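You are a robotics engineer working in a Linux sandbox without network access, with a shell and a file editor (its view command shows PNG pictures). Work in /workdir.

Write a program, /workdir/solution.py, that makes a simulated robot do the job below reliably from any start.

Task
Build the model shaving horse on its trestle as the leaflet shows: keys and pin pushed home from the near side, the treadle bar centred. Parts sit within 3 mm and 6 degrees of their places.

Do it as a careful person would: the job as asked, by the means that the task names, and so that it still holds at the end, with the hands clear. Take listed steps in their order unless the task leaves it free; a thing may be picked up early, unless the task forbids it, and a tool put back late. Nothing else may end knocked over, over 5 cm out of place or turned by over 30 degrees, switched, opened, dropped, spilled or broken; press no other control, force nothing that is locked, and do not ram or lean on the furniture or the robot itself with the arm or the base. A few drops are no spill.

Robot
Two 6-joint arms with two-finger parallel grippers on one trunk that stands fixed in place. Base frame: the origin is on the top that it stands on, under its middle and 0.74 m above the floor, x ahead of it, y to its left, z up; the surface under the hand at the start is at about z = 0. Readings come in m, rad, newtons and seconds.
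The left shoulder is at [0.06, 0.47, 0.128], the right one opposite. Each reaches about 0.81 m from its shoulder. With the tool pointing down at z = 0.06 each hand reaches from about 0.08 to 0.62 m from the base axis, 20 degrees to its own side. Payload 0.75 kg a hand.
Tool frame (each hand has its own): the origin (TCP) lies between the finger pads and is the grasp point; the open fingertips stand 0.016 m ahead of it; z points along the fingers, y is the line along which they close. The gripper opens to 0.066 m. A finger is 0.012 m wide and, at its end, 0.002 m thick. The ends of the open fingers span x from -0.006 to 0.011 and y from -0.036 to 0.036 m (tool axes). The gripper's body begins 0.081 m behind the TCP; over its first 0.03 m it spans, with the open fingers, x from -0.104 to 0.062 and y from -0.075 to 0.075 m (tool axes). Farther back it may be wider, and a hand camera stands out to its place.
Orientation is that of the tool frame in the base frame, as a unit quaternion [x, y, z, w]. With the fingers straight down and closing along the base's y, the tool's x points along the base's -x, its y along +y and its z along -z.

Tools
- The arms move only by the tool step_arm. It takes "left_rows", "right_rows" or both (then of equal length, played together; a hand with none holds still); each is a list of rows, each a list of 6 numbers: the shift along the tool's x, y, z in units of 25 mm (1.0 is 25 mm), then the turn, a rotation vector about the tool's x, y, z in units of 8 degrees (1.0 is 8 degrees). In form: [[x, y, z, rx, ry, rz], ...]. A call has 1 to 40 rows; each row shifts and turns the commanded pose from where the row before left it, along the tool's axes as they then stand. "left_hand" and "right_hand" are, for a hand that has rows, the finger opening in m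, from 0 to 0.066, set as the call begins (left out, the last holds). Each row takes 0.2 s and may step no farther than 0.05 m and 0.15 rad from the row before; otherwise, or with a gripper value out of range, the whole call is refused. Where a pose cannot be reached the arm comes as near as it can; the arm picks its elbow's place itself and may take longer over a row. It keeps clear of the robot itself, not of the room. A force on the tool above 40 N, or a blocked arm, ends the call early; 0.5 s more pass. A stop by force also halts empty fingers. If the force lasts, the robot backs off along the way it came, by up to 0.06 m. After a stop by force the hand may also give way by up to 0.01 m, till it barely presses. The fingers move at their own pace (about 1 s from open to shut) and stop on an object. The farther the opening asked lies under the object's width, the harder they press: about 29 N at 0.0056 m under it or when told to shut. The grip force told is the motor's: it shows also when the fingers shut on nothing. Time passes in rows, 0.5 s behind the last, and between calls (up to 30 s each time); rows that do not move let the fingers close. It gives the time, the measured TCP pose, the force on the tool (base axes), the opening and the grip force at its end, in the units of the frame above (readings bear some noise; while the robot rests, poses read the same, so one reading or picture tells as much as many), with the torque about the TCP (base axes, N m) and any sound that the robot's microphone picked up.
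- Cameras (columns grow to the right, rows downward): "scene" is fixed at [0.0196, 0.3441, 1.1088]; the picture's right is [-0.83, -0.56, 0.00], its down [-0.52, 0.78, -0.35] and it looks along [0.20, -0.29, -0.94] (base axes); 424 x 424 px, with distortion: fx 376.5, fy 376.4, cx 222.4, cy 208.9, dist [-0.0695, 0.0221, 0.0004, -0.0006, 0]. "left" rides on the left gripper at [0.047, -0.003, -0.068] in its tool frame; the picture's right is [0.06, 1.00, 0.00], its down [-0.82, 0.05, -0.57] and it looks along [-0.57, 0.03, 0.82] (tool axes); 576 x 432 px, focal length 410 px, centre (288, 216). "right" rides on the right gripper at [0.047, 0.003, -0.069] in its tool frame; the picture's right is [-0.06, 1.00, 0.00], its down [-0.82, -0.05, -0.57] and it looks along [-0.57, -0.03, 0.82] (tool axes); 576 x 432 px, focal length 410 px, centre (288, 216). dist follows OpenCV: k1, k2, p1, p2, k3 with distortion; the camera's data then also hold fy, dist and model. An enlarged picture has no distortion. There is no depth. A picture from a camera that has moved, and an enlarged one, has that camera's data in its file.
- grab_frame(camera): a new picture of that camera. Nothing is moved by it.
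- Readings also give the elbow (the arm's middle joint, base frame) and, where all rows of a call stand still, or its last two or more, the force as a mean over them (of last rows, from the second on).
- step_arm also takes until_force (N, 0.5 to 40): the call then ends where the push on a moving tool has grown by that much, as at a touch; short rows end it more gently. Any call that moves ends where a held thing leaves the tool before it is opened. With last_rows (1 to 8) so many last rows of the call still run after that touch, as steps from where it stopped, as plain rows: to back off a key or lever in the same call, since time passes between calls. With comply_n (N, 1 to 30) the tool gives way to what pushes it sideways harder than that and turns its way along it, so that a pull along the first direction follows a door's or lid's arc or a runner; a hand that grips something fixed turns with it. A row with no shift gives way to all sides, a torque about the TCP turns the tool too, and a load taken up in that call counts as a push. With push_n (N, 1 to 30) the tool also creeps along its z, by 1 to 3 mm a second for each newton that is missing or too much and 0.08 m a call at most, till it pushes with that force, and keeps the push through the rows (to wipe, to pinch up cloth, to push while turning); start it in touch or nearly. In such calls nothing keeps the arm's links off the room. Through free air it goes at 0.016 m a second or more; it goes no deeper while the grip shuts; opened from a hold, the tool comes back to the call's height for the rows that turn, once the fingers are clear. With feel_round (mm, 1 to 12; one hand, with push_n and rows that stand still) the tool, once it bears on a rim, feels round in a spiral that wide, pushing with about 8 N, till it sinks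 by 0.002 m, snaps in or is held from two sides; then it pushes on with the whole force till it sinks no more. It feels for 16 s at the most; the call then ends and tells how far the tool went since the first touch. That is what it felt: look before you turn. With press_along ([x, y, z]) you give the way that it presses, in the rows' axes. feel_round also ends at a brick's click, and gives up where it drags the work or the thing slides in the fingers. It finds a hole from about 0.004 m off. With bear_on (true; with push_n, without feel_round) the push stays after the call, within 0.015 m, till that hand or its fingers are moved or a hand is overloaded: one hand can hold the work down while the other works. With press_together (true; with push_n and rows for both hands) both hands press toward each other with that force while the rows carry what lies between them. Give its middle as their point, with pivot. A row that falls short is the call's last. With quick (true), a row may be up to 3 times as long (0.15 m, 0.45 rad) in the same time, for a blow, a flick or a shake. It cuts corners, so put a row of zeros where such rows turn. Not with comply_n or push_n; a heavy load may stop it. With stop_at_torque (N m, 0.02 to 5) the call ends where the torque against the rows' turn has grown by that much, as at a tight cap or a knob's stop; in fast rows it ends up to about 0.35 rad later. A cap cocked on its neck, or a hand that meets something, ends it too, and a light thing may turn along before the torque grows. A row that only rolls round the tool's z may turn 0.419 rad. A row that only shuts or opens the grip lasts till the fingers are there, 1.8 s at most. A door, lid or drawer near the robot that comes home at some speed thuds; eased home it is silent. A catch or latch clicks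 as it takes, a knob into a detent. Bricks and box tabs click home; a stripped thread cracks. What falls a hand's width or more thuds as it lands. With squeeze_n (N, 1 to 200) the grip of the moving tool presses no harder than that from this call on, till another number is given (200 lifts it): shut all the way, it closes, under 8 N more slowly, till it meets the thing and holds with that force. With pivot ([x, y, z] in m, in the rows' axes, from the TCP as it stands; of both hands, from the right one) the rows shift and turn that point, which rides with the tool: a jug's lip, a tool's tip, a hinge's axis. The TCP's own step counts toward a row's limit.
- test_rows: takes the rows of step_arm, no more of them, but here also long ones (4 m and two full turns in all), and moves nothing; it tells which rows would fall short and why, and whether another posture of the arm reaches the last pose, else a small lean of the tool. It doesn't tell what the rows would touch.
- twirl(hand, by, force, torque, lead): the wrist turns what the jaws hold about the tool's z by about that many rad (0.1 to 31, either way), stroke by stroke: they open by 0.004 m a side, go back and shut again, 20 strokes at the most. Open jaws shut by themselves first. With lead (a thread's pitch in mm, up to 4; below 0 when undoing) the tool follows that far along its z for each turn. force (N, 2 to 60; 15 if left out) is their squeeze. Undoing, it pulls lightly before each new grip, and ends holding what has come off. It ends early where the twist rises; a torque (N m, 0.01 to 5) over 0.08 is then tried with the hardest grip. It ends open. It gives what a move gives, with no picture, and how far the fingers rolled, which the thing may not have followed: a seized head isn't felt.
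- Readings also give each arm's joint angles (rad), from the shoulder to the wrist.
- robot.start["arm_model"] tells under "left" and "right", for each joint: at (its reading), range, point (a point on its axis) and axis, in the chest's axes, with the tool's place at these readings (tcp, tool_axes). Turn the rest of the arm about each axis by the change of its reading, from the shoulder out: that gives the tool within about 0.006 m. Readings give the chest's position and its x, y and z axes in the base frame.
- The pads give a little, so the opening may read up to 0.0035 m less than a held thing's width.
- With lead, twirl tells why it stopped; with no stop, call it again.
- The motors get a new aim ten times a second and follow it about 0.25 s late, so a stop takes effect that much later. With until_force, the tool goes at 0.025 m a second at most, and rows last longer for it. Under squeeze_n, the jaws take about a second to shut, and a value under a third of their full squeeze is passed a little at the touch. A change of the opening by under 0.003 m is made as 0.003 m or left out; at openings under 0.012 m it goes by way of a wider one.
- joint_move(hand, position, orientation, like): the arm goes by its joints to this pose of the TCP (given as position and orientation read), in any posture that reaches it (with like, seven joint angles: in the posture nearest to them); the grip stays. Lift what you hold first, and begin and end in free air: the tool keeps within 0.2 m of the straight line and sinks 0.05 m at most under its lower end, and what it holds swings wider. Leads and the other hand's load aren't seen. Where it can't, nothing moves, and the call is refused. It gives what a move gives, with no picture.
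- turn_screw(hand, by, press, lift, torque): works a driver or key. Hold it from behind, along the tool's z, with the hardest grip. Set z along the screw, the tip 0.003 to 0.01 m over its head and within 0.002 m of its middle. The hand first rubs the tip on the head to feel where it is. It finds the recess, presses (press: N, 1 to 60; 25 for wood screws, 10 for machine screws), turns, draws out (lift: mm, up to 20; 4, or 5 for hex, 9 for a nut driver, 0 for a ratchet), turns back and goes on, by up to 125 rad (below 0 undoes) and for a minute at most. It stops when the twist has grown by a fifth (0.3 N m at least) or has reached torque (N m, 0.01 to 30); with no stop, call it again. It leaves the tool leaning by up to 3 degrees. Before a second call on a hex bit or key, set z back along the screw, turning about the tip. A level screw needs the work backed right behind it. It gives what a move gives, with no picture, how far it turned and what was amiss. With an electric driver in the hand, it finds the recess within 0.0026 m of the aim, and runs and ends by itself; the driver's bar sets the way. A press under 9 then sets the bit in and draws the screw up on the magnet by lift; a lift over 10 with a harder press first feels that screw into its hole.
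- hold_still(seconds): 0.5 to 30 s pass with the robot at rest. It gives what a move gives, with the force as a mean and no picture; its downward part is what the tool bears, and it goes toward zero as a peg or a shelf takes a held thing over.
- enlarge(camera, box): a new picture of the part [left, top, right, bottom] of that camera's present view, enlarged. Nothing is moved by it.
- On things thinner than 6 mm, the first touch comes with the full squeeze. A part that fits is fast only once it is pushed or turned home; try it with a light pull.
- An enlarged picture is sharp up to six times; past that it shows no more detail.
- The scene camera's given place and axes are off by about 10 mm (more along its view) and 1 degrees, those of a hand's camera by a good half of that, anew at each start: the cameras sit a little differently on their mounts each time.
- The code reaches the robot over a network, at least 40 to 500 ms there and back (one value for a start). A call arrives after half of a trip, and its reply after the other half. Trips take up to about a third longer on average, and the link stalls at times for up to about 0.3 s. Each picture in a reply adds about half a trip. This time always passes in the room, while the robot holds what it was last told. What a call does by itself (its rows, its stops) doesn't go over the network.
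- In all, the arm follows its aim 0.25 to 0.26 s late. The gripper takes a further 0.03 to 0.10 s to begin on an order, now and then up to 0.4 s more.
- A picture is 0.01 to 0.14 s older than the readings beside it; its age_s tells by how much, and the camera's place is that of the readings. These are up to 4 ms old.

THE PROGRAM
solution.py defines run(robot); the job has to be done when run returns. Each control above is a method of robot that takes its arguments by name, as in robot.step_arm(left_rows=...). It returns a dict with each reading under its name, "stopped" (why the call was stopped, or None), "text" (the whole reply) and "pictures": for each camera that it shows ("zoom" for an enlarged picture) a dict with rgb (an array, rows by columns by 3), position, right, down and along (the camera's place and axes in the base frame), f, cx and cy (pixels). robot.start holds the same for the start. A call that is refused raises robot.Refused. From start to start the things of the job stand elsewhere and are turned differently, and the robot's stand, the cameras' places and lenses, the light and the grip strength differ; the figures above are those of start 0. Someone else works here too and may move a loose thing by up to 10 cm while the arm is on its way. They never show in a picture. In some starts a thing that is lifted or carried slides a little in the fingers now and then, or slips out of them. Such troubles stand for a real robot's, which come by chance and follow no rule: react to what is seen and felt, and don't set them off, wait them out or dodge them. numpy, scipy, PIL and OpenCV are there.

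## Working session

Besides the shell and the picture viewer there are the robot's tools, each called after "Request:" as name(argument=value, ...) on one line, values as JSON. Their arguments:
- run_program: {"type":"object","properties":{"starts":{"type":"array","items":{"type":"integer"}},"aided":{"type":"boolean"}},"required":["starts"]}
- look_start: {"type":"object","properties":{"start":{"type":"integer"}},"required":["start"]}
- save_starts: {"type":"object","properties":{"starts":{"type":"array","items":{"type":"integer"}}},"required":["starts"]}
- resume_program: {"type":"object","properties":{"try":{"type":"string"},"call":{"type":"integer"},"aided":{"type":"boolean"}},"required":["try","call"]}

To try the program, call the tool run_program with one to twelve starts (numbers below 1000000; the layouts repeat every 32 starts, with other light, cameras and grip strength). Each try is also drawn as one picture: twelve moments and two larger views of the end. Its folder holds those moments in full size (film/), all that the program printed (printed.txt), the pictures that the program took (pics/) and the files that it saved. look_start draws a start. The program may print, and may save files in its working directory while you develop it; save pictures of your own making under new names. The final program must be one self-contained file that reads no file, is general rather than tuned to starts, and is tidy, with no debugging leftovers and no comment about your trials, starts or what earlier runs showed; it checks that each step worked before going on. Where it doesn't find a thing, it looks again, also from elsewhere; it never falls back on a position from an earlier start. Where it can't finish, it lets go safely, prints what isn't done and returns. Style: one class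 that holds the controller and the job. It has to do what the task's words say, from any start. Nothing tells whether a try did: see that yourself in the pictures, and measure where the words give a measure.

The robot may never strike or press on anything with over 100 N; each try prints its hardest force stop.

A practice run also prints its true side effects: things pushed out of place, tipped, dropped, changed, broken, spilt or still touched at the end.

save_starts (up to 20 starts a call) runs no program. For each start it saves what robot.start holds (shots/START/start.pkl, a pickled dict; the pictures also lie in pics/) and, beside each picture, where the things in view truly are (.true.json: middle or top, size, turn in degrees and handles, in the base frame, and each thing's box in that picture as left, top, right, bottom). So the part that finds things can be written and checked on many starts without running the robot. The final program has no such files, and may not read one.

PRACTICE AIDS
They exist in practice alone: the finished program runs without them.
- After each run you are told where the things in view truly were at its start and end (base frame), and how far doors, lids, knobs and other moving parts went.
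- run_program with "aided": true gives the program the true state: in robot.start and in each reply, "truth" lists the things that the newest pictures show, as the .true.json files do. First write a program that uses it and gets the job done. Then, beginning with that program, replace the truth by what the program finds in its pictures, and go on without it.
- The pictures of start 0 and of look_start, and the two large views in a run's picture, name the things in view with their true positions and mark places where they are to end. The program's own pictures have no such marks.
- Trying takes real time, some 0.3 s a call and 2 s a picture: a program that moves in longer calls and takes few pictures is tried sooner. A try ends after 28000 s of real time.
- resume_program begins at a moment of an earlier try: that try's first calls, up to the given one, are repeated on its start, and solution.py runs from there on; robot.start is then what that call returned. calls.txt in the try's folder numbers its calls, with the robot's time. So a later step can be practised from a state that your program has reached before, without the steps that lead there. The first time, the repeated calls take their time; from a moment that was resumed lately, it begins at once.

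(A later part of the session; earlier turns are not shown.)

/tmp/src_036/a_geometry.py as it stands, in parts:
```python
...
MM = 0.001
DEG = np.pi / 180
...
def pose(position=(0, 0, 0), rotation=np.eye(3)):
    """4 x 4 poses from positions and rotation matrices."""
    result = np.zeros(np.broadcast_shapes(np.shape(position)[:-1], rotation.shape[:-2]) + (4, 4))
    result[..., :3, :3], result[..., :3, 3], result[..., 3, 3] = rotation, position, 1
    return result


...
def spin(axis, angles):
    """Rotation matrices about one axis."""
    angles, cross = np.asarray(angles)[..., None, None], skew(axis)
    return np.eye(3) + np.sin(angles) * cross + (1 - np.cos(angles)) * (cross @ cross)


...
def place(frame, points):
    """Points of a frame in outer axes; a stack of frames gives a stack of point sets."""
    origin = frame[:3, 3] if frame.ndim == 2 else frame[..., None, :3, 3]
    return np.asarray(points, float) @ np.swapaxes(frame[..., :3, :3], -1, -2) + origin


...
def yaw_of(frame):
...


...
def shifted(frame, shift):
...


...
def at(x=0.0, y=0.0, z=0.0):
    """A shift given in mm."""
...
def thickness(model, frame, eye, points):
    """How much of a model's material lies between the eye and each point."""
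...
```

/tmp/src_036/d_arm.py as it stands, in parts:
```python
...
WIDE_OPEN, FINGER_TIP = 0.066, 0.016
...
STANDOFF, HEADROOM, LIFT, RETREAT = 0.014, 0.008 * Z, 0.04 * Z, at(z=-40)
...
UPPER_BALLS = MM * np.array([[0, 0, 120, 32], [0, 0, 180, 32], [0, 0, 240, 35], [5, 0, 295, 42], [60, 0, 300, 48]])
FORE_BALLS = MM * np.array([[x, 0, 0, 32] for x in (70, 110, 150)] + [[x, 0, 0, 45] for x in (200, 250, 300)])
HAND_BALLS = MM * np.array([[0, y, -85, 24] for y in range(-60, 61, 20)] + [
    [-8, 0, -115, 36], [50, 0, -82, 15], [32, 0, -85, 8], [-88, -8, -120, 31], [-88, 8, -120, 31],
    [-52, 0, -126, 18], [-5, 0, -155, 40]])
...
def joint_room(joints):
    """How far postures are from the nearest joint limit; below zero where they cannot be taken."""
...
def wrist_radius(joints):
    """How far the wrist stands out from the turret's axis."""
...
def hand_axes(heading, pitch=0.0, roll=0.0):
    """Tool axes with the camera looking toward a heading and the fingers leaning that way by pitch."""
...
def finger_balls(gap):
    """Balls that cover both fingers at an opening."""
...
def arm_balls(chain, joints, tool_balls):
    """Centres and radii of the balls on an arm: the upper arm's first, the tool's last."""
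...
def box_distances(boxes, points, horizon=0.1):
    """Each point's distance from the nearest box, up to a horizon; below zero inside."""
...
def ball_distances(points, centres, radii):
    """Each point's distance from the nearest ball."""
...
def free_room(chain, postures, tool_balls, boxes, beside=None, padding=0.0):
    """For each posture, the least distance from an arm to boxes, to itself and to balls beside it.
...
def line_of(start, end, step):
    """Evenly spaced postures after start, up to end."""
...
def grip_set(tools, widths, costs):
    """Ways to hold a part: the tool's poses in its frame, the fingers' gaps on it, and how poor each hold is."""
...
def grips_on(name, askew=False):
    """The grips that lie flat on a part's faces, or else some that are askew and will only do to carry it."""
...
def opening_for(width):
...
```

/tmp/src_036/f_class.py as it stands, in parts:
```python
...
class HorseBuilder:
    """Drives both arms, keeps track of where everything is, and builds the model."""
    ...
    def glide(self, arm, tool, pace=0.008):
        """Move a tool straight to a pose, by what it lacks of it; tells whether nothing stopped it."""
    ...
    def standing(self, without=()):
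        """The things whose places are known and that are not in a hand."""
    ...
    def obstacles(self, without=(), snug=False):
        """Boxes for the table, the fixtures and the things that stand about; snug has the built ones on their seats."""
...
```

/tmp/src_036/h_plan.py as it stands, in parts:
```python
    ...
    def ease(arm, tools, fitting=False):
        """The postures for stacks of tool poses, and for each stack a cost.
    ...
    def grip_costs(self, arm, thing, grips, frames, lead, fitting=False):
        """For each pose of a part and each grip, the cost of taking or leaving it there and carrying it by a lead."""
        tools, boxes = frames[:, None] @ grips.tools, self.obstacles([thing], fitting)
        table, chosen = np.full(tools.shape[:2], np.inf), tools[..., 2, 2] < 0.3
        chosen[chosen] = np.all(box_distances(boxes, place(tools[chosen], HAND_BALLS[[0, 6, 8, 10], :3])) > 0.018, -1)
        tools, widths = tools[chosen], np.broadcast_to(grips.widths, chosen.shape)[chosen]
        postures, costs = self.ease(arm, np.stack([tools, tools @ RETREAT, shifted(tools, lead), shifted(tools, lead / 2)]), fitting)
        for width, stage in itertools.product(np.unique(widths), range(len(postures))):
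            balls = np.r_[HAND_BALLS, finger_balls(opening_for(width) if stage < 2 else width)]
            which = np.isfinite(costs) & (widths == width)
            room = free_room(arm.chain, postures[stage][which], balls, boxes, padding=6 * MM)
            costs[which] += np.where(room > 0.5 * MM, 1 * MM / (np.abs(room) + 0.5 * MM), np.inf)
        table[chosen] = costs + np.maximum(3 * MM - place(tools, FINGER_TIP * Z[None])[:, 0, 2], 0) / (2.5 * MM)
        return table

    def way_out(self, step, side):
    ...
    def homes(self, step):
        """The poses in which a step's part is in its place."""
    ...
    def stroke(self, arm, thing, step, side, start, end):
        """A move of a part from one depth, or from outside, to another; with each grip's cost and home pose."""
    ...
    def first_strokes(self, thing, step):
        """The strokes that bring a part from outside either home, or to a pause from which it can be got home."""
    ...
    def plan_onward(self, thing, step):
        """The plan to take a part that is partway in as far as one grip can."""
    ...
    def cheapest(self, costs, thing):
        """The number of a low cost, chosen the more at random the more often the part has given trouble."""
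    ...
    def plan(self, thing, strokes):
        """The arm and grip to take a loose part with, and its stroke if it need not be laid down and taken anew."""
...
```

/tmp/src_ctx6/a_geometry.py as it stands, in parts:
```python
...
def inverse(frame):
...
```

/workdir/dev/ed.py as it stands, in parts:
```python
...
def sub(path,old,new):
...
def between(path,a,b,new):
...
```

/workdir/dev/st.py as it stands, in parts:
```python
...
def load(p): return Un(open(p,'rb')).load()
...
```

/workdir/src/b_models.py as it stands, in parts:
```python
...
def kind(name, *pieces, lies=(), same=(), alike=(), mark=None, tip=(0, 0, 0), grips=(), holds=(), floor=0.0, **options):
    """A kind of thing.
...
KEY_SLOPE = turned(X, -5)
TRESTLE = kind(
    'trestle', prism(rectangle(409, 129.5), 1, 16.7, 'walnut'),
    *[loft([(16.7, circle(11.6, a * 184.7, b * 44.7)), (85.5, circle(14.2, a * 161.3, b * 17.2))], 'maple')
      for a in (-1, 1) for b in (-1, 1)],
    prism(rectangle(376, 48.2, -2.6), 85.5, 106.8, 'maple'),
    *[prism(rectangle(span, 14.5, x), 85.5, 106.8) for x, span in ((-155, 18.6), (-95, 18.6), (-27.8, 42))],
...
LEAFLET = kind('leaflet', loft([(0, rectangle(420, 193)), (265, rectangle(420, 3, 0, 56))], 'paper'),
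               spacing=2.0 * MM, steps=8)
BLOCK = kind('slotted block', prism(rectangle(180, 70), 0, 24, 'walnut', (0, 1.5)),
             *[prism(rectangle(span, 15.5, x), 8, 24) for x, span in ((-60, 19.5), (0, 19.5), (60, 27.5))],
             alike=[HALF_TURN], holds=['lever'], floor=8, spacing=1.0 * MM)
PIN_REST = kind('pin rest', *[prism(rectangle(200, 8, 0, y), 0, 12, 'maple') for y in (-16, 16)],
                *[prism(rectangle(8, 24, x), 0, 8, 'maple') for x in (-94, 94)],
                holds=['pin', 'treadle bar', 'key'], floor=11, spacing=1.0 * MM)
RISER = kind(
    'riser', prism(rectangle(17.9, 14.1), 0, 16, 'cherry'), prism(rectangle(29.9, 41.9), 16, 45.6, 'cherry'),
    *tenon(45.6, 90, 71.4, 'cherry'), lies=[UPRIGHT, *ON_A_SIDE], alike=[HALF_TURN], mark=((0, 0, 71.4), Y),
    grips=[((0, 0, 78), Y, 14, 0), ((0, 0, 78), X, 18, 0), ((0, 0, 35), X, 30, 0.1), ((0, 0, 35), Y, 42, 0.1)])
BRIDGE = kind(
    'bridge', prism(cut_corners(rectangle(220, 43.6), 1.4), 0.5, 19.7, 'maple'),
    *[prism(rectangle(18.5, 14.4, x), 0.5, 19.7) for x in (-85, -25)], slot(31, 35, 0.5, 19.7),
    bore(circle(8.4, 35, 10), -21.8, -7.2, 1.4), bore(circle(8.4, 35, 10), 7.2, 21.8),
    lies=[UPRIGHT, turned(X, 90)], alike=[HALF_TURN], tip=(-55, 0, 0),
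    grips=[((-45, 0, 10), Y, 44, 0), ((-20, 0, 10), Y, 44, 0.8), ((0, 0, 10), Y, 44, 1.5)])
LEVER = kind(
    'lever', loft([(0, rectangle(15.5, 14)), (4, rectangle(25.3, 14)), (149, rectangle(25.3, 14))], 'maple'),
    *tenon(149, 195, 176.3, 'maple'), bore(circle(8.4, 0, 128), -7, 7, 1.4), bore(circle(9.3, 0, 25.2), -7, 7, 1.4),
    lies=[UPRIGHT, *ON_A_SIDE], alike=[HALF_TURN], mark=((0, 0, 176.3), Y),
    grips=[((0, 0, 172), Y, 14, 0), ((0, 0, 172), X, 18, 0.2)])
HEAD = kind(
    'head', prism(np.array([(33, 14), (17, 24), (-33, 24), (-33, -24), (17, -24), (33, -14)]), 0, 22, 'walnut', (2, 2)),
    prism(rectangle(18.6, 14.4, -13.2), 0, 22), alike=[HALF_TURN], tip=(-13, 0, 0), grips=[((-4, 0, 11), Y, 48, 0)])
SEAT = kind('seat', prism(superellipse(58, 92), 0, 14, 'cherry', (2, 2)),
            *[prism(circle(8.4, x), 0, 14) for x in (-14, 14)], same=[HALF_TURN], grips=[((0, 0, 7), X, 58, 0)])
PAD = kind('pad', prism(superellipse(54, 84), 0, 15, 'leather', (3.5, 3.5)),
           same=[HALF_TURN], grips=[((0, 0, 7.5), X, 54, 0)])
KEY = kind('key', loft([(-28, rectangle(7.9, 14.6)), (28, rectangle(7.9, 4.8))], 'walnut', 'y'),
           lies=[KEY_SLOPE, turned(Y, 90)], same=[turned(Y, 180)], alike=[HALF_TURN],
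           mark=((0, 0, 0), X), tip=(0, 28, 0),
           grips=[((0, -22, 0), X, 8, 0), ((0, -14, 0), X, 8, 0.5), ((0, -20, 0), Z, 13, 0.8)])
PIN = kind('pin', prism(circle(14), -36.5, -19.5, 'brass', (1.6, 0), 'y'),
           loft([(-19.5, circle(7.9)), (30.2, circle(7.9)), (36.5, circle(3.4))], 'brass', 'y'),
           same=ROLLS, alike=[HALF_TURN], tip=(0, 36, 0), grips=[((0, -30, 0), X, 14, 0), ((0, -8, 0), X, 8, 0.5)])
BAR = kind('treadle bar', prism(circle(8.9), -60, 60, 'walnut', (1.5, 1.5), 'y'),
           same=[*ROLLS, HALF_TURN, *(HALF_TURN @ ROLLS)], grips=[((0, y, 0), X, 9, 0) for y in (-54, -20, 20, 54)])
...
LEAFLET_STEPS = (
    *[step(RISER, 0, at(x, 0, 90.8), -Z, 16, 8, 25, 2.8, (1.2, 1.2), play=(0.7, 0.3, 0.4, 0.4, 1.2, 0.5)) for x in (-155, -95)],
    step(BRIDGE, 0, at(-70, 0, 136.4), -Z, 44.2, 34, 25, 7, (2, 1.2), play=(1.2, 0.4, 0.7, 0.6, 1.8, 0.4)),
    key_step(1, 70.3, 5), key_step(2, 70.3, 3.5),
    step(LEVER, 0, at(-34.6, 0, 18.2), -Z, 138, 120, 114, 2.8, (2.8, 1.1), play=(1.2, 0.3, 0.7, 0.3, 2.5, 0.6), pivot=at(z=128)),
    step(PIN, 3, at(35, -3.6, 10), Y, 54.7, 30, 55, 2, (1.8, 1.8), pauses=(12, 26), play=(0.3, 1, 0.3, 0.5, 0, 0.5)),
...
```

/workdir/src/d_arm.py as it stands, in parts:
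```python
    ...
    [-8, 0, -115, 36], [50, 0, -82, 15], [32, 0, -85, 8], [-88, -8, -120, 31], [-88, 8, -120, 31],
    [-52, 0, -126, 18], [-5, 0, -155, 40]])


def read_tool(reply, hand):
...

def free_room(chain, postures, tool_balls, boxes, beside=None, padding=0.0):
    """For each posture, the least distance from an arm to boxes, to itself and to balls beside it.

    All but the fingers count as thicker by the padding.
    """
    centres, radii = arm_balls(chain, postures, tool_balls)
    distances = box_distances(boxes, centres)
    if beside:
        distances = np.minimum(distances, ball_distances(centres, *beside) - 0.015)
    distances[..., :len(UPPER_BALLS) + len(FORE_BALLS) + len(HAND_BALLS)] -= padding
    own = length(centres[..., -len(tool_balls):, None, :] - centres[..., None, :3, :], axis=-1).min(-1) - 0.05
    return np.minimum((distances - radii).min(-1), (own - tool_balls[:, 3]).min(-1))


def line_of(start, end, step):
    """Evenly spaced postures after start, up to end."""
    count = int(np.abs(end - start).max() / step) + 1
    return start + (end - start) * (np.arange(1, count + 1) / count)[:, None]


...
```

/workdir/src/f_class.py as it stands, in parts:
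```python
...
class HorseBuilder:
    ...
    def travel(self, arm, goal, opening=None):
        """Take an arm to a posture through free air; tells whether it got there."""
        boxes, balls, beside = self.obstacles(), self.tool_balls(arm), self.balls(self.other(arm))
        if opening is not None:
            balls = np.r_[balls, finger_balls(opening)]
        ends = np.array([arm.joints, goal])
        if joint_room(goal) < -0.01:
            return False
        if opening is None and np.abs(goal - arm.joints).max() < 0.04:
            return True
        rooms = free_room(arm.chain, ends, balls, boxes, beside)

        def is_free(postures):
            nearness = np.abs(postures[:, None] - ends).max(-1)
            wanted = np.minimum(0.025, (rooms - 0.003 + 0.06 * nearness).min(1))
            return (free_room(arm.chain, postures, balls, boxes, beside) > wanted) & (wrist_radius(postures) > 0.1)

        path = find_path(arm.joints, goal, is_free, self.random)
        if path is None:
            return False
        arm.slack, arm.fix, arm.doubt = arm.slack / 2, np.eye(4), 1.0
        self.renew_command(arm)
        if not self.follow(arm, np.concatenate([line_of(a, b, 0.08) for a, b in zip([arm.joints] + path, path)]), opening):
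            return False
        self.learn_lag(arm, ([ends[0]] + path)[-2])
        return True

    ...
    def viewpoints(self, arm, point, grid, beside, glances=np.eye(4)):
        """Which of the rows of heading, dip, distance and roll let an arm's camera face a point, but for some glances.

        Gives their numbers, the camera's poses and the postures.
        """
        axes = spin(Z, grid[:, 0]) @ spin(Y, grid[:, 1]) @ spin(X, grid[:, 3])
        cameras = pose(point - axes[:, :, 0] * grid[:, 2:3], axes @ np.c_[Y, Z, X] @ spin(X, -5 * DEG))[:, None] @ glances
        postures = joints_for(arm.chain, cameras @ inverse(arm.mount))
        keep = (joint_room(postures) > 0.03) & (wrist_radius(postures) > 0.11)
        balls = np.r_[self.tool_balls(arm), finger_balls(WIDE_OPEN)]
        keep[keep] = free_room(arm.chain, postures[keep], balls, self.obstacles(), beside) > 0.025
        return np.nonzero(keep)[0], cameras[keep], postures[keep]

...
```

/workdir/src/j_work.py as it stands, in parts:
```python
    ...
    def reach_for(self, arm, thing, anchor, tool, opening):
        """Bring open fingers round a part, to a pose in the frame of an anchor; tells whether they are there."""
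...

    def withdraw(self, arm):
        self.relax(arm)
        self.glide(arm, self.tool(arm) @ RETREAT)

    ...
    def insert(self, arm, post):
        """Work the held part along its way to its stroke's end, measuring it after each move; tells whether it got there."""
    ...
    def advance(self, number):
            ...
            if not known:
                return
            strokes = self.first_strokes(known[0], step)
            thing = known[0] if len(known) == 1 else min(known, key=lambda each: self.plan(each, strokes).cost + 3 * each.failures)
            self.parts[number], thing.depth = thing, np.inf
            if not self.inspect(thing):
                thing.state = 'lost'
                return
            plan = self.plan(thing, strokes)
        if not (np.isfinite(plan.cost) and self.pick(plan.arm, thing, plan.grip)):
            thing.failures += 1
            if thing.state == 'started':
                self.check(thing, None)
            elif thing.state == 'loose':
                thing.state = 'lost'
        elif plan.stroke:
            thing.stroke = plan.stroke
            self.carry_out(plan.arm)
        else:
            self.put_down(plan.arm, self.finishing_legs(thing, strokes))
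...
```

```bash
cd /workdir && cat dev/mock.py | head -40; grep -n "def truth_solids" -A32 dev/ex3.py; python3 - <<'EOF'
import cv2,numpy as np,glob
ims=[]
for n in (24,25,27,30,18,4):
    f=glob.glob(f'shots/{n}/pics/*scene.png')[0]; i=cv2.resize(cv2.imread(f),None,fx=1.5,fy=1.5,interpolation=cv2.INTER_CUBIC); cv2.putText(i,str(n),(5,25),0,0.9,(0,255,255),2); ims.append(i)
cv2.imwrite('/tmp/m.png',np.vstack([np.hstack(ims[:3]),np.hstack(ims[3:])]))
EOF
```

```text
from core import *
class Mock:
    class Refused(Exception): pass
    def __init__(s,n):
        s.start=pickle.load(open(f'/workdir/shots/{n}/start.pkl','rb'))
        th={}
        for c in ('scene','left','right'):
            for t in json.load(open(f'/workdir/shots/{n}/pics/000_{c}.true.json'))['things']: th[t['name']+str(t['centre'])]=t
        s.start['truth']=list(th.values()); s.st={k:v for k,v in s.start.items() if k!='pictures'}
        s.T={h:pose(s.st[h+'_position'],Rotation.from_quat(s.st[h+'_orientation']).as_matrix()) for h in HANDS}; s.n=0; s.rows=0
    def step_arm(s,**k):
        s.n+=1
        for h in HANDS:
            rows=k.get(h+'_rows',[]); assert len(rows)<=40; s.rows+=len(rows)
            for r in rows:
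                r=np.array(r); assert np.linalg.norm(r[:3])*.025<=0.05 and np.linalg.norm(r[3:])*8*DEG<=0.15
                s.T[h]=s.T[h]@pose(r[:3]*.025,turn(r[3:]*8*DEG))
            s.st[h+'_position']=list(s.T[h][:3,3]); s.st[h+'_orientation']=list(Rotation.from_matrix(s.T[h][:3,:3]).as_quat())
            if h+'_hand' in k: s.st[h+'_finger_gap']=k[h+'_hand']
        return dict(s.st,stopped=None,text='')
    def hold_still(s,seconds): return dict(s.st,stopped=None,text='')
    def grab_frame(s,camera): return dict(pictures={camera:s.start['pictures'][camera]})
    def enlarge(s,camera,box): return dict(pictures={'zoom':s.start['pictures'][camera]})
32:def truth_solids(T):
33-    out=[]
34-    for t in T:
35-        k=NAMES.get(t['name'].split()[-1])
36-        if k is None: continue
37-        R=spin(Z,t['yaw']*DEG)
38-        if k is KEY: R=R@KEY_SLOPE[:3,:3]
39-        if k is LEAFLET: R=R
40-        if k is RISER and t['tilt']>20: R=R@spin(Y,np.pi/2)
41-        f=pose(np.array(t['centre'])-R@k.model.middle,R)
42-        out.append((k,f,t))
43-    return out
44-def calibrated(n):
45-    e,V,T=load_survey(n); V=[v for v in V if v.tag!='finger']
46-    c=pickle.load(open(f'/tmp/cal{n}.pkl','rb'))
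47-    for a,(m,ch) in zip(e.arms,c[0]): a.mount,a.chain=m,ch; a.table=table_colour([v for v in V if v.arm is a])
48-    e.trestle.frame=c[1]
49-    return e,[e.placed(v) for v in V],T
50-def compare(e,T,G):
51-    S=truth_solids(T); o=[]
52-    for th in e.things:
53-        if th.frame is None: o.append(f'**{th.kind.name} MISSING'); continue
54-        c=place(inverse(G)@th.frame,th.kind.model.middle)
55-        cand=[(np.linalg.norm(c-t['centre']),f,t) for k,f,t in S if k is th.kind]
56-        if not cand: o.append(f'{th.kind.name}?'); continue
57-        d,f,t=min(cand,key=lambda x:x[0]); ang=min(gap_between(inverse(G)@th.frame@s,f)[1] for s in th.kind.same)/DEG
58-        dbg=getattr(th,"debug",(0,0,0,0,0))
59-        if th.kind in (RISER,LEVER,KEY): ang=min(ang,abs(180-ang))
60-        if d<0.008 and ang<13 and (dbg[2]>0.4 or dbg[2]==0): continue
61-        o.append(('**' if d>0.006 or ang>8 else '')+f"{th.kind.name[:5]} {d*1000:.0f}/{ang:.0f} s{dbg[0]:.1f} e{dbg[1]:.1f} m{dbg[2]:.1f}")
62-    return '; '.join(o)
```

View /tmp/m.png

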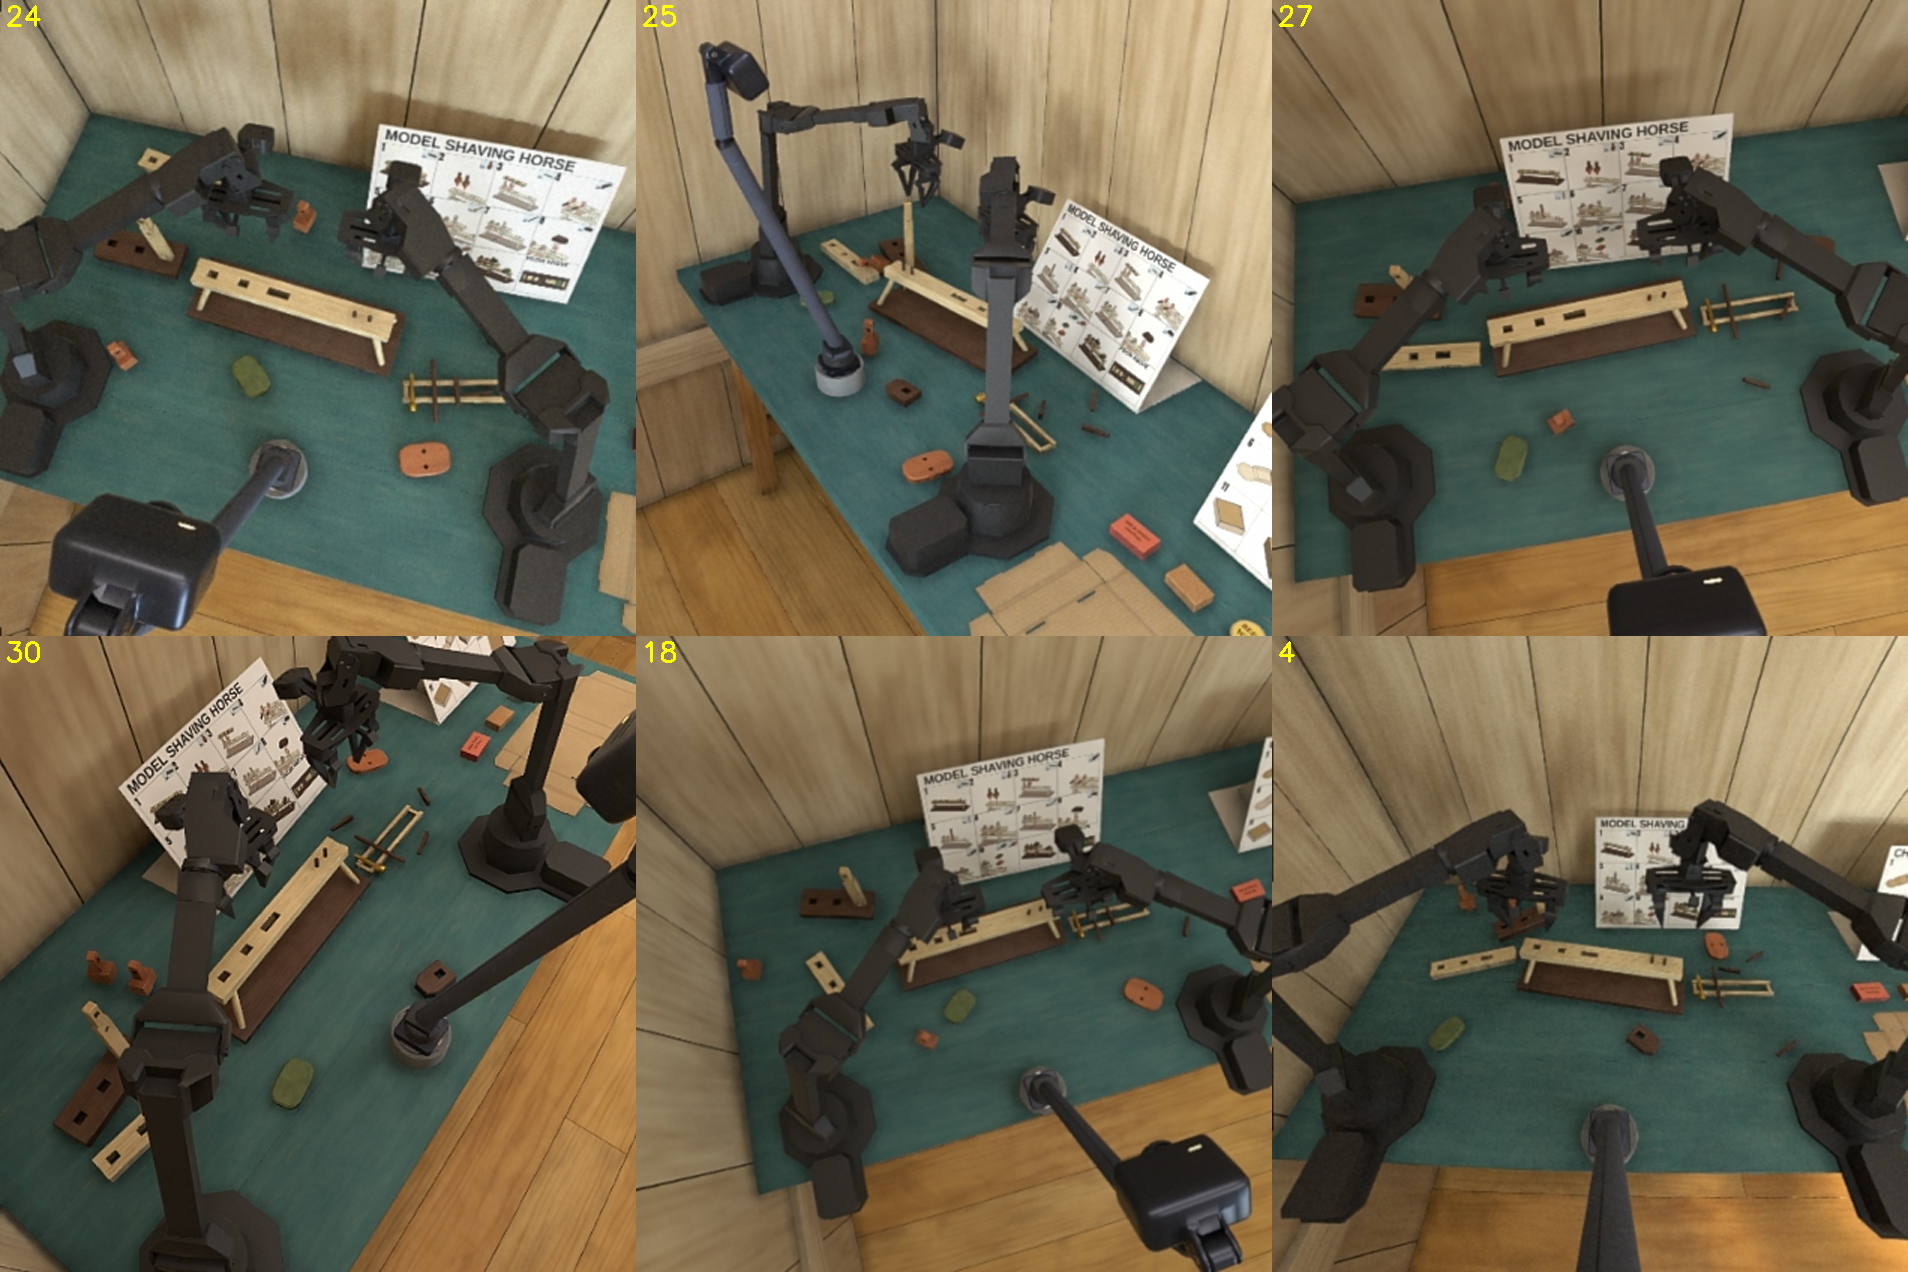

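```bash
cd /workdir && cat > dev/pl.py <<'EOF'
"""Offline planner check on the true layouts: pl.py n..."""
from st import *
import json,time
NAMES={'trestle':TRESTLE,'leaflet':LEAFLET,'bridge':BRIDGE,'block':BLOCK,'rest':PIN_REST,'lever':LEVER,'board':SEAT,'head':HEAD,'pad':PAD,'riser':RISER,'bar':BAR,'pin':PIN,'key':KEY}
def truth_solids(T):
    out=[]
    for t in T:
        k=NAMES.get(t['name'].split()[-1])
        if k is None or (k is LEAFLET and t['centre'][1]<-0.5): continue
        R=spin(Z,t['yaw']*DEG)
        if k is KEY: R=R@KEY_SLOPE[:3,:3]
        if k is RISER and t['tilt']>20: R=R@spin(Y,np.pi/2)
        out.append((k,pose(np.array(t['centre'])-R@k.model.middle,R),t))
    return out
def known(n):
    start=pickle.load(open(f'/workdir/shots/{n}/start.pkl','rb')); th={}
    for c in ('scene','left','right'):
        for t in json.load(open(f'/workdir/shots/{n}/pics/000_{c}.true.json'))['things']: th[t['name']+str(t['centre'])]=t
    e=HorseBuilder(Record(start=start)); e.unexplored=[]; S=truth_solids(th.values()); e.walls=np.array([0.72,0.62])
    for t in e.things:
        c=[s for s in S if s[0] is t.kind]
        if c: t.frame=c[0][1]; S=[s for s in S if s is not c[0]]
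    T={t.kind.name:t for t in e.things}
    if T['lever'].frame is None: T['lever'].frame=T['slotted block'].frame@at(60,0,8)
    if T['leaflet'].frame is not None: e.walls[0]=T['leaflet'].frame[0,3]+0.11
    e.walls[0]=max(e.walls[0],max(t.frame[0,3] for t in e.standing())+0.06)
    return e
def walk(e,upto=99,say=lambda *a:None):
    for k,st in enumerate(LEAFLET_STEPS[:upto],1):
        ths=sorted([t for t in e.things if t.kind is st.kind and t.state=='loose'],key=lambda t:t.frame is None); th=ths[0]
        th=say(k,st,ths) or th
        th.frame=e.parts[st.on].frame@st.seat; th.state='built'; e.parts[k]=th; th.stroke=Record(step=st,home=0,side=1)
if __name__=='__main__':
  for n in map(int,sys.argv[1:]):
    e=known(n); o=[]; t0=time.time()
    def say(k,st,ths):
        ths=[t for t in ths if t.frame is not None]
        if not ths: return
        fin=e.first_strokes(ths[0],st); ps=[e.plan(t,fin) for t in ths]; i=np.argmin([p.cost for p in ps]); p,th=ps[i],ths[i]
        s=f"{k}{st.kind.name[:3]}:{p.arm.name[0]}{p.cost:.0f}"+('R' if p.stroke is None else '')
        g=min(x.costs.min() for x in fin)
        if g>7: s=f'**GOAL{g:.0f}'+s
        if p.stroke is not None and p.stroke.end>0:
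            th.stroke,th.depth=p.stroke,p.stroke.end; s+=f'[{p.stroke.side}'
            while th.depth>0:
                q=e.plan_onward(th,st); s+=f' {q.arm.name[0]}{q.stroke.end*1000:.0f}/{q.cost:.0f}'; th.depth=q.stroke.end
                if not np.isfinite(q.cost): s='**'+s; break
            s+=']'
        if not np.isfinite(p.cost): s='**'+s
        if p.cost>11 or '**' in s: o.append(s)
        return th
    walk(e,say=say)
    print(n,' '.join(o),f'{time.time()-t0:.0f}s',flush=True)
EOF
cd dev; export OMP_NUM_THREADS=1; (timeout 570 python3 pl.py $(seq 0 2 31) > /tmp/o1.txt 2>&1 &); timeout 570 python3 pl.py $(seq 1 2 31) > /tmp/o2.txt 2>&1; sleep 15; cat /tmp/o1.txt /tmp/o2.txt | sort -n
```

```text
0 12pad:l18R 21s
1 12pad:l18R 20s
2  16s
3  29s
4 10key:r19R 23s
5  17s
6  41s
7  18s
8  15s
9 10key:r20R 23s
10  13s
11  41s
12  18s
13  22s
14 5key:r18R 19s
15  20s
16 10key:r19R 11sea:r18R 18s
17  28s
18  31s
19  41s
20  19s
21  21s
22  20s
23  25s
24 **5key:linf 12s
25 **11sea:linf 12s
26  29s
27 2ris:l19R **GOALinf8tre:r17R 19s
28 3bri:l19R 17s
29  17s
30 **9hea:linf 12pad:l18R 20s
31  29s
```

```bash
cd /workdir/dev && cat > why.py <<'EOF'
from pl import *
def why(e,thing,frames,lead,fitting=False,askews=(False,True)):
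    for askew,arm in itertools.product(askews,e.arms):
        g=grips_on(thing.kind.name,askew); tools=(frames[:,None]@g.tools).reshape(-1,4,4); w=np.tile(g.widths,len(frames)); boxes=e.obstacles([thing],fitting)
        c=tools[:,2,2]<0.3; n=[len(c),c.sum()]
        c[c]=np.all(box_distances(boxes,place(tools[c],HAND_BALLS[[0,6,8,10],:3]))>0.018,-1); n.append(c.sum())
        tools,w=tools[c],w[c]
        if len(tools)==0: print(arm.name,askew,n); continue
        P,costs=e.ease(arm,np.stack([tools,tools@RETREAT,shifted(tools,lead),shifted(tools,lead/2)]),fitting)
        n.append(('reach0',int((joint_room(P[0])>0.012).sum()))); ok=np.isfinite(costs); n.append(ok.sum())
        if ok.any():
            rooms=np.array([[free_room(arm.chain,P[s][i],np.r_[HAND_BALLS,finger_balls(opening_for(w[i]) if s<2 else w[i])],boxes,padding=6*MM) for s in range(4)] for i in np.flatnonzero(ok)[:400]])
            b=rooms.min(1).argmax(); n.append(('best room mm',rooms[b]/MM,'z',tools[np.flatnonzero(ok)[b]][:3,2],'q',P[0][np.flatnonzero(ok)[b]]))
        else:
            r=joint_room(P).min(0); b=r.argmax(); n.append(('best joint room',r[b],P[:,b],wrist_radius(P[:,b]),tools[b][:3,2]))
        print(arm.name,askew,*n)
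if __name__=='__main__':
    for n,k in ((24,5),(25,11),(30,9),(27,8)):
        e=known(n); walk(e,k-1); st=LEAFLET_STEPS[k-1]; print('=====',n,st.kind.name,'trestle',e.trestle.frame[:2,3],yaw_of(e.trestle.frame)/DEG,'leaflet',e.things[1].frame[:2,3])
        for t in e.things:
            if t.kind is st.kind and t.state=='loose' and t.frame is not None:
                print('at',t.frame[:3,3],yaw_of(t.frame)/DEG)
                if n!=27: why(e,t,t.frame[None],LIFT)
                else:
                    for side in(1,-1):
                        for end in (0,.010,.041):
                            print('side',side,'end',end); out=e.way_out(st,side); why(e,t,shifted(e.homes(st),out*end),out*(st.gate+STANDOFF-end)+HEADROOM if end>.02 else out*.01,True,(False,))
EOF
timeout 500 python3 why.py | cut -c1-220
```

```text
===== 24 key trestle [0.29 0.05] -93.0 leaflet [ 0.53 -0.24]
at [ 0.23 -0.32  0.01] 19.0
left False 874 620 160 ('reach0', 0) 0 ('best joint room', np.float64(-1.0), array([[1.38,  nan,  nan,  nan,  nan,  nan],
       [1.39,  nan,  nan,  nan,  nan,  nan],
       [1.38,  nan,  nan,  nan,  nan,  nan],
       [1.38,  nan,  nan,  nan,  nan,  nan]]), array([nan, nan, nan, nan]), array([ 0.22, -0.64, -0.74]))
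right False 874 620 160 ('reach0', 160) 160 ('best room mm', array([-4.25, 29.48, 29.48, 11.2 ]), 'z', array([-0.01,  0.04, -1.  ]), 'q', array([ 0.59, -0.18,  2.55,  0.06,  0.76,  1.78]))
left True 8268 5772 1787 ('reach0', 0) 0 ('best joint room', np.float64(-1.0), array([[1.51,  nan,  nan,  nan,  nan,  nan],
       [1.54,  nan,  nan,  nan,  nan,  nan],
       [1.51,  nan,  nan,  nan,  nan,  nan],
       [1.51,  nan,  nan,  nan,  nan,  nan]]), array([nan, nan, nan, nan]), array([ 0.6 , -0.16, -0.78]))
right True 8268 5772 1787 ('reach0', 1700) 1675 ('best room mm', array([-0.8 , 21.19, 29.95, 16.66]), 'z', array([ 0.18, -0.66, -0.73]), 'q', array([ 1.09,  0.2 ,  2.29, -0.51,  1.29,  2.26]))
===== 25 seat trestle [0.29 0.03] 105.0 leaflet [ 0.54 -0.21]
at [ 0.02 -0.32  0.  ] 82.0
left False 324 202 39 ('reach0', 0) 0 ('best joint room', np.float64(-1.0), array([[1.83,  nan,  nan,  nan,  nan,  nan],
       [1.87,  nan,  nan,  nan,  nan,  nan],
       [1.83,  nan,  nan,  nan,  nan,  nan],
       [1.83,  nan,  nan,  nan,  nan,  nan]]), array([nan, nan, nan, nan]), array([ 0.79, -0.11, -0.61]))
right False 324 202 39 ('reach0', 0) 0 ('best joint room', np.float64(-0.6881313618010734), array([[ 1.98, -0.33,  2.7 , -0.15,  0.85,  2.22],
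       [ 2.  , -0.46,  2.62, -0.13,  1.05,  2.21],
       [ 1.98, -0.47,  2.63, -0.13,  1.05,  2.18],
       [ 1.98, -0.41,  2.67, -0.14,  0.95,  2.2 ]]), array([0.17, 0.17, 0.17, 0.17]), array([ 0.13, -0.02, -0.99]))
left True 1354 805 217 ('reach0', 0) 0 ('best joint room', np.float64(-1.0), array([[1.64,  nan,  nan,  nan,  nan,  nan],
       [1.64,  nan,  nan,  nan,  nan,  nan],
       [1.64,  nan,  nan,  nan,  nan,  nan],
       [1.64,  nan,  nan,  nan,  nan,  nan]]), array([nan, nan, nan, nan]), array([ 0.01,  0.04, -1.  ]))
right True 1354 805 217 ('reach0', 0) 0 ('best joint room', np.float64(-0.06725858974095966), array([[ 1.38, -0.25,  2.67,  0.31,  0.95,  1.35],
       [ 1.33, -0.35,  2.58,  0.27,  1.14,  1.37],
       [ 1.38, -0.39,  2.6 ,  0.28,  1.14,  1.42],
       [ 1.38, -0.32,  2.64,  0.29,  1.05,  1.38]]), array([0.18, 0.19, 0.18, 0.18]), array([-0.28, -0.14, -0.95]))
===== 30 head trestle [ 0.31 -0.03] -88.0 leaflet [ 0.57 -0.21]
at [ 0.04 -0.11  0.  ] 74.0
left False 348 214 71 ('reach0', 0) 0 ('best joint room', np.float64(-0.22896035566098272), array([[1.54, 0.57, 1.6 , 0.52, 0.38, 2.41],
       [1.53, 0.45, 1.7 , 0.5 , 0.41, 2.42],
       [1.54, 0.5 , 1.57, 0.42, 0.47, 2.52],
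       [1.54, 0.53, 1.59, 0.46, 0.42, 2.47]]), array([0.46, 0.44, 0.46, 0.46]), array([-0.17, -0.59, -0.79]))
right False 348 214 71 ('reach0', 0) 0 ('best joint room', np.float64(-0.23020494526253477), array([[1.55, 0.63, 1.49, 0.15, 1.66, 0.22],
       [1.53, 0.66, 1.33, 0.15, 1.8 , 0.23],
       [1.55, 0.57, 1.46, 0.16, 1.75, 0.23],
       [1.55, 0.6 , 1.47, 0.15, 1.71, 0.22]]), array([0.48, 0.5 , 0.48, 0.48]), array([-0.17, -0.59, -0.79]))
left True 4179 2439 1181 ('reach0', 0) 0 ('best joint room', np.float64(-0.09206263550100346), array([[ 1.41,  0.71,  1.38,  0.91,  0.82, -1.02],
       [ 1.36,  0.62,  1.44,  0.89,  0.87, -1.03],
       [ 1.41,  0.65,  1.35,  0.85,  0.88, -0.93],
       [ 1.41,  0.68,  1.36,  0.88,  0.85, -0.98]]), array([0.5 , 0.49, 0.5 , 0.5 ]), array([-0.51, -0.46, -0.73]))
right True 4179 2439 1181 ('reach0', 0) 0 ('best joint room', np.float64(-0.05484785574577988), array([[ 1.37,  0.49,  1.76,  0.47,  1.47, -2.87],
       [ 1.33,  0.49,  1.64,  0.45,  1.59, -2.84],
       [ 1.37,  0.42,  1.73,  0.47,  1.57, -2.82],
       [ 1.37,  0.45,  1.74,  0.47,  1.52, -2.84]]), array([0.43, 0.45, 0.43, 0.43]), array([-0.54, -0.38, -0.75]))
===== 27 treadle bar trestle [0.3  0.02] -87.0 leaflet [ 0.53 -0.07]
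at [ 0.28 -0.26  0.02] -90.0
side 1 end 0
left False 40128 28792 3360 ('reach0', 592) 424 ('best room mm', array([ 0.78, -3.27,  2.47,  3.43]), 'z', array([-0.6 , -0.24, -0.77]), 'q', array([ 0.71,  0.82,  1.03,  0.61,  1.65, -2.53]))
right False 40128 28792 3360 ('reach0', 304) 216 ('best room mm', array([-6.29,  6.23, -6.34, -6.34]), 'z', array([-0.42,  0.63, -0.65]), 'q', array([ 0.81,  0.84,  1.07,  0.92,  1.18, -2.9 ]))
side 1 end 0.01
left False 40128 28792 3584 ('reach0', 540) 388 ('best room mm', array([7.13, 2.71, 1.15, 6.15]), 'z', array([-0.61, -0.03, -0.79]), 'q', array([ 0.78,  0.93,  0.8 ,  0.49,  1.86, -2.28]))
right False 40128 28792 3584 ('reach0', 240) 208 ('best room mm', array([-1.93, -2.52, -4.14, -3.39]), 'z', array([-0.53,  0.59, -0.61]), 'q', array([ 0.8 ,  0.92,  0.94,  0.94,  1.34, -2.87]))
side 1 end 0.041
left False 40128 28792 4252 ('reach0', 576) 304 ('best room mm', array([ 3.05, -2.97, 29.94, 22.8 ]), 'z', array([ 0.03, -0.5 , -0.87]), 'q', array([ 1.17,  0.15,  2.1 ,  0.43,  0.43, -2.27]))
right False 40128 28792 4252 ('reach0', 224) 120 ('best room mm', array([-0.1 ,  0.09, 15.98, 14.09]), 'z', array([-0.05,  0.86, -0.5 ]), 'q', array([1.16, 0.43, 2.01, 2.18, 0.49, 2.23]))
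side -1 end 0
left False 40128 28792 3360 ('reach0', 592) 424 ('best room mm', array([ 0.29, 12.32,  3.37,  5.29]), 'z', array([-0.5 , -0.03, -0.87]), 'q', array([ 0.8 ,  0.87,  0.86,  0.39,  1.76, -2.29]))
right False 40128 28792 3360 ('reach0', 304) 220 ('best room mm', array([-4.23, 12.49, -4.23, -4.23]), 'z', array([-0.53,  0.59, -0.61]), 'q', array([ 0.83,  0.85,  1.08,  0.96,  1.28, -2.92]))
side -1 end 0.01
left False 40128 28792 2928 ('reach0', 524) 404 ('best room mm', array([-2.85, 12.61,  7.15,  2.15]), 'z', array([-0.61, -0.03, -0.79]), 'q', array([ 0.8 ,  0.88,  0.89,  0.49,  1.81, -2.28]))
right False 40128 28792 2928 ('reach0', 260) 228 ('best room mm', array([-4.15, -0.34, -2.6 , -2.04]), 'z', array([-0.42,  0.63, -0.65]), 'q', array([ 0.8 ,  0.87,  1.02,  0.91,  1.21, -2.88]))
side -1 end 0.041
left False 40128 28792 1900 ('reach0', 504) 348 ('best room mm', array([-0.1 ,  0.09,  2.61,  4.91]), 'z', array([ 0.05, -0.86, -0.5 ]), 'q', array([ 0.6 ,  0.48,  1.92,  1.64,  0.76, -0.67]))
right False 40128 28792 1900 ('reach0', 236) 104 ('best room mm', array([-5.97, 12.81, -6.19, -4.16]), 'z', array([-0.53,  0.59, -0.61]), 'q', array([ 0.84,  0.86,  1.08,  0.97,  1.28, -2.91]))
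```

```bash
cd /workdir && cat > /tmp/e5.py <<'EOF'
import sys; sys.path.insert(0,'/workdir/dev')
from ed import *
sub('h_plan','''            balls = np.r_[HAND_BALLS, finger_balls(opening_for(width) if stage < 2 else width)]
            which = np.isfinite(costs) & (widths == width)
            room = free_room(arm.chain, postures[stage][which], balls, boxes, padding=6 * MM)
            costs[which] += np.where(room > 0.5 * MM, 1 * MM / (np.abs(room) + 0.5 * MM), np.inf)
''','''            balls = np.r_[HAND_BALLS, finger_balls(opening_for(width) if stage < 2 else width)]
            which = np.isfinite(costs) & (widths == width)
            rooms = free_room(arm.chain, postures[stage][which], balls, boxes)
            room = np.minimum(rooms[:, :BODY_BALLS].min(1) - 1.5 * MM, rooms[:, BODY_BALLS:].min(1))
            costs[which] += (np.where(room > 0.5 * MM, 1 * MM / (np.abs(room) + 0.5 * MM), np.inf)
                             + np.maximum(8 * MM - rooms[:, :BODY_BALLS].min(1), 0) / (1.5 * MM))
''')
between('d_arm','def free_room(','def line_of(','''def free_room(chain, postures, tool_balls, boxes, beside=None):
    """For each posture and each ball on an arm, the distance to boxes, to the arm itself and to balls beside it."""
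    centres, radii = arm_balls(chain, postures, tool_balls)
    distances, hand = box_distances(boxes, centres), (..., slice(-len(tool_balls), None))
    if beside:
        distances = np.minimum(distances, ball_distances(centres, *beside) - 0.015)
    own = length(centres[..., -len(tool_balls):, None, :] - centres[..., None, :3, :], axis=-1).min(-1) - 0.05
    distances[hand] = np.minimum(distances[hand], own)
    return distances - radii


''')
sub('d_arm',"""[-52, 0, -126, 18], [-5, 0, -155, 40]])
""","""[-52, 0, -126, 18], [-5, 0, -155, 40]])
BODY_BALLS = len(UPPER_BALLS) + len(FORE_BALLS) + len(HAND_BALLS)
""")
sub('f_class',"rooms = free_room(arm.chain, ends, balls, boxes, beside)","rooms = free_room(arm.chain, ends, balls, boxes, beside).min(1)")
sub('f_class',"(free_room(arm.chain, postures, balls, boxes, beside) > wanted)","(free_room(arm.chain, postures, balls, boxes, beside).min(1) > wanted)")
sub('f_class',"self.obstacles(), beside) > 0.025","self.obstacles(), beside).min(1) > 0.025")
open('/workdir/src/h_plan.py','a').write('''
    def plan_drag(self, thing):
        """The cost, arm, pose of the tool in the part's frame and shift with which to draw a flat part to where it is easily taken."""
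        model, balls, grips, count = thing.kind.model, thing.kind.balls, grips_on(thing.kind.name), 2500
        middle, floor = place(thing.frame, model.middle), place(thing.frame, model.corners)[:, 2].min()
        points = middle * [1, 1, 0] + self.random.uniform(-0.7, 0.7, (30 * count, 3)) * [model.radius, model.radius, 0]
        tops = np.array([thickness(model, thing.frame, middle + Z, points + 2.5 * MM * aside) for aside in (X, Y, -X, -Y)]).min(0)
        points = self.random.choice((points + np.outer(tops + floor, Z))[tops > 5 * MM], count)
        heading, pitch, twist = self.random.uniform((0, 0, 0), (360, 48, 360), (count, 3)).T * DEG
        axes = hand_axes(heading, pitch) @ spin(Z, twist)
        tools = pose(points - axes[:, :, 2] * FINGER_TIP + np.outer(5 * MM * np.abs(axes[:, 2, 0]), Z), axes)
        presses = grip_set(inverse(thing.frame) @ tools, np.zeros(count), 30 * length((points - middle)[:, :2], axis=1))
        shifts = np.concatenate([spin(Z, np.arange(0, 360, 20) * DEG) @ X * far for far in (0.05, 0.09)])
        swept = place(thing.frame, balls[:, :3]) + np.linspace(0, 1, 7)[:, None, None, None] * shifts[:, None]
        room = (box_distances(self.obstacles([thing])[1:], swept) - balls[:, 3]).min(2)
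        shifts = shifts[room.min(0) > np.minimum(room[0], 10 * MM) - 1 * MM]
        frames, plans = shifted(thing.frame, np.r_[np.zeros((1, 3)), shifts]), []
        taking = np.min([self.grip_costs(arm, thing, grips, frames, LIFT) + grips.costs for arm in self.arms], (0, 2))
        for arm in self.arms:
            costs = self.grip_costs(arm, thing, presses, frames, LIFT)
            costs = costs + costs[0] + presses.costs + taking[:, None]
            costs[0] = np.inf
            end, best = np.unravel_index(self.cheapest(costs.ravel(), thing), costs.shape)
            plans.append(Record(cost=costs[end, best], arm=arm, tool=presses.tools[best], shift=(frames[end] - frames[0])[:3, 3]))
        return min(plans, key=lambda each: each.cost)
''')
sub('j_work','''    def withdraw(self, arm):''','''    def drag(self, thing):
        """Draw a flat part out of a tight spot with shut fingers pressed on its top; tells whether that was tried."""
        flat = len(thing.kind.same) < 3 and place(thing.frame, thing.kind.model.corners)[:, 2].max() < 35 * MM
        plan = flat and self.plan_drag(thing)
        if not (plan and np.isfinite(plan.cost)):
            return False
        if self.reach_for(plan.arm, thing, thing, plan.tool @ at(z=-3), 0.0):
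            pressing = shifted(thing.frame @ plan.tool, -10 * MM * Z)
            if self.glide(plan.arm, pressing, 3 * MM):
                self.glide(plan.arm, shifted(pressing, plan.shift), 3 * MM)
            self.withdraw(plan.arm)
        thing.state = 'lost'
        return True

    def withdraw(self, arm):''')
sub('j_work','''            plan = self.plan(thing, strokes)
        if not''','''            plan = self.plan(thing, strokes)
            if plan.cost > 30 - 4 * thing.failures and not plan.stroke and self.drag(thing):
                return
        if not''')
EOF
python3 /tmp/e5.py; grep -n "padding\|free_room" src/*.py | cut -c1-140; cd dev; cat > /tmp/d.py <<'EOF'
import sys; sys.path.insert(0,'/workdir/dev')
from pl import *
for n,k in ((24,5),(25,11),(30,9)):
    e=known(n); walk(e,k-1); st=LEAFLET_STEPS[k-1]
    for t in e.things:
        if t.kind is st.kind and t.state=='loose' and t.frame is not None:
            t0=time.time(); p=e.plan_drag(t); T=t.frame@p.tool; print(n,p.cost,p.arm.name,p.shift,T[:3,3],T[:3,2],T[:3,1],time.time()-t0, e.plan(t,e.first_strokes(t,st)).cost)
EOF
timeout 300 python3 /tmp/d.py; timeout 200 python3 pl.py 27 24
```

```text
src/d_arm.py:129:def free_room(chain, postures, tool_balls, boxes, beside=None):
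src/f_class.py:216:        rooms = free_room(arm.chain, ends, balls, boxes, beside).min(1)
src/f_class.py:221:            return (free_room(arm.chain, postures, balls, boxes, beside).min(1) > wanted) & (wrist_radius(postures) > 0.1
src/f_class.py:270:        keep[keep] = free_room(arm.chain, postures[keep], balls, self.obstacles(), beside).min(1) > 0.025
src/h_plan.py:29:            rooms = free_room(arm.chain, postures[stage][which], balls, boxes)
24 inf left [0. 0. 0.] [ 0.22 -0.31  0.02] [-0.13  0.41 -0.9 ] [-0.7   0.61  0.38] 1.1192874908447266 inf
25 2.8318433246736903 right [0.08 0.03 0.  ] [ 0.04 -0.31  0.03] [-0.52 -0.14 -0.84] [-0.82  0.37  0.44] 3.294426679611206 inf
30 inf left [0. 0. 0.] [ 0.04 -0.1   0.04] [-0.13  0.41 -0.9 ] [-0.7   0.61  0.38] 3.1791982650756836 inf
27 2ris:l19R ****GOAL128tre:r15[1 l31/2 l0/inf] 18s
24 **5key:linf 12s
```

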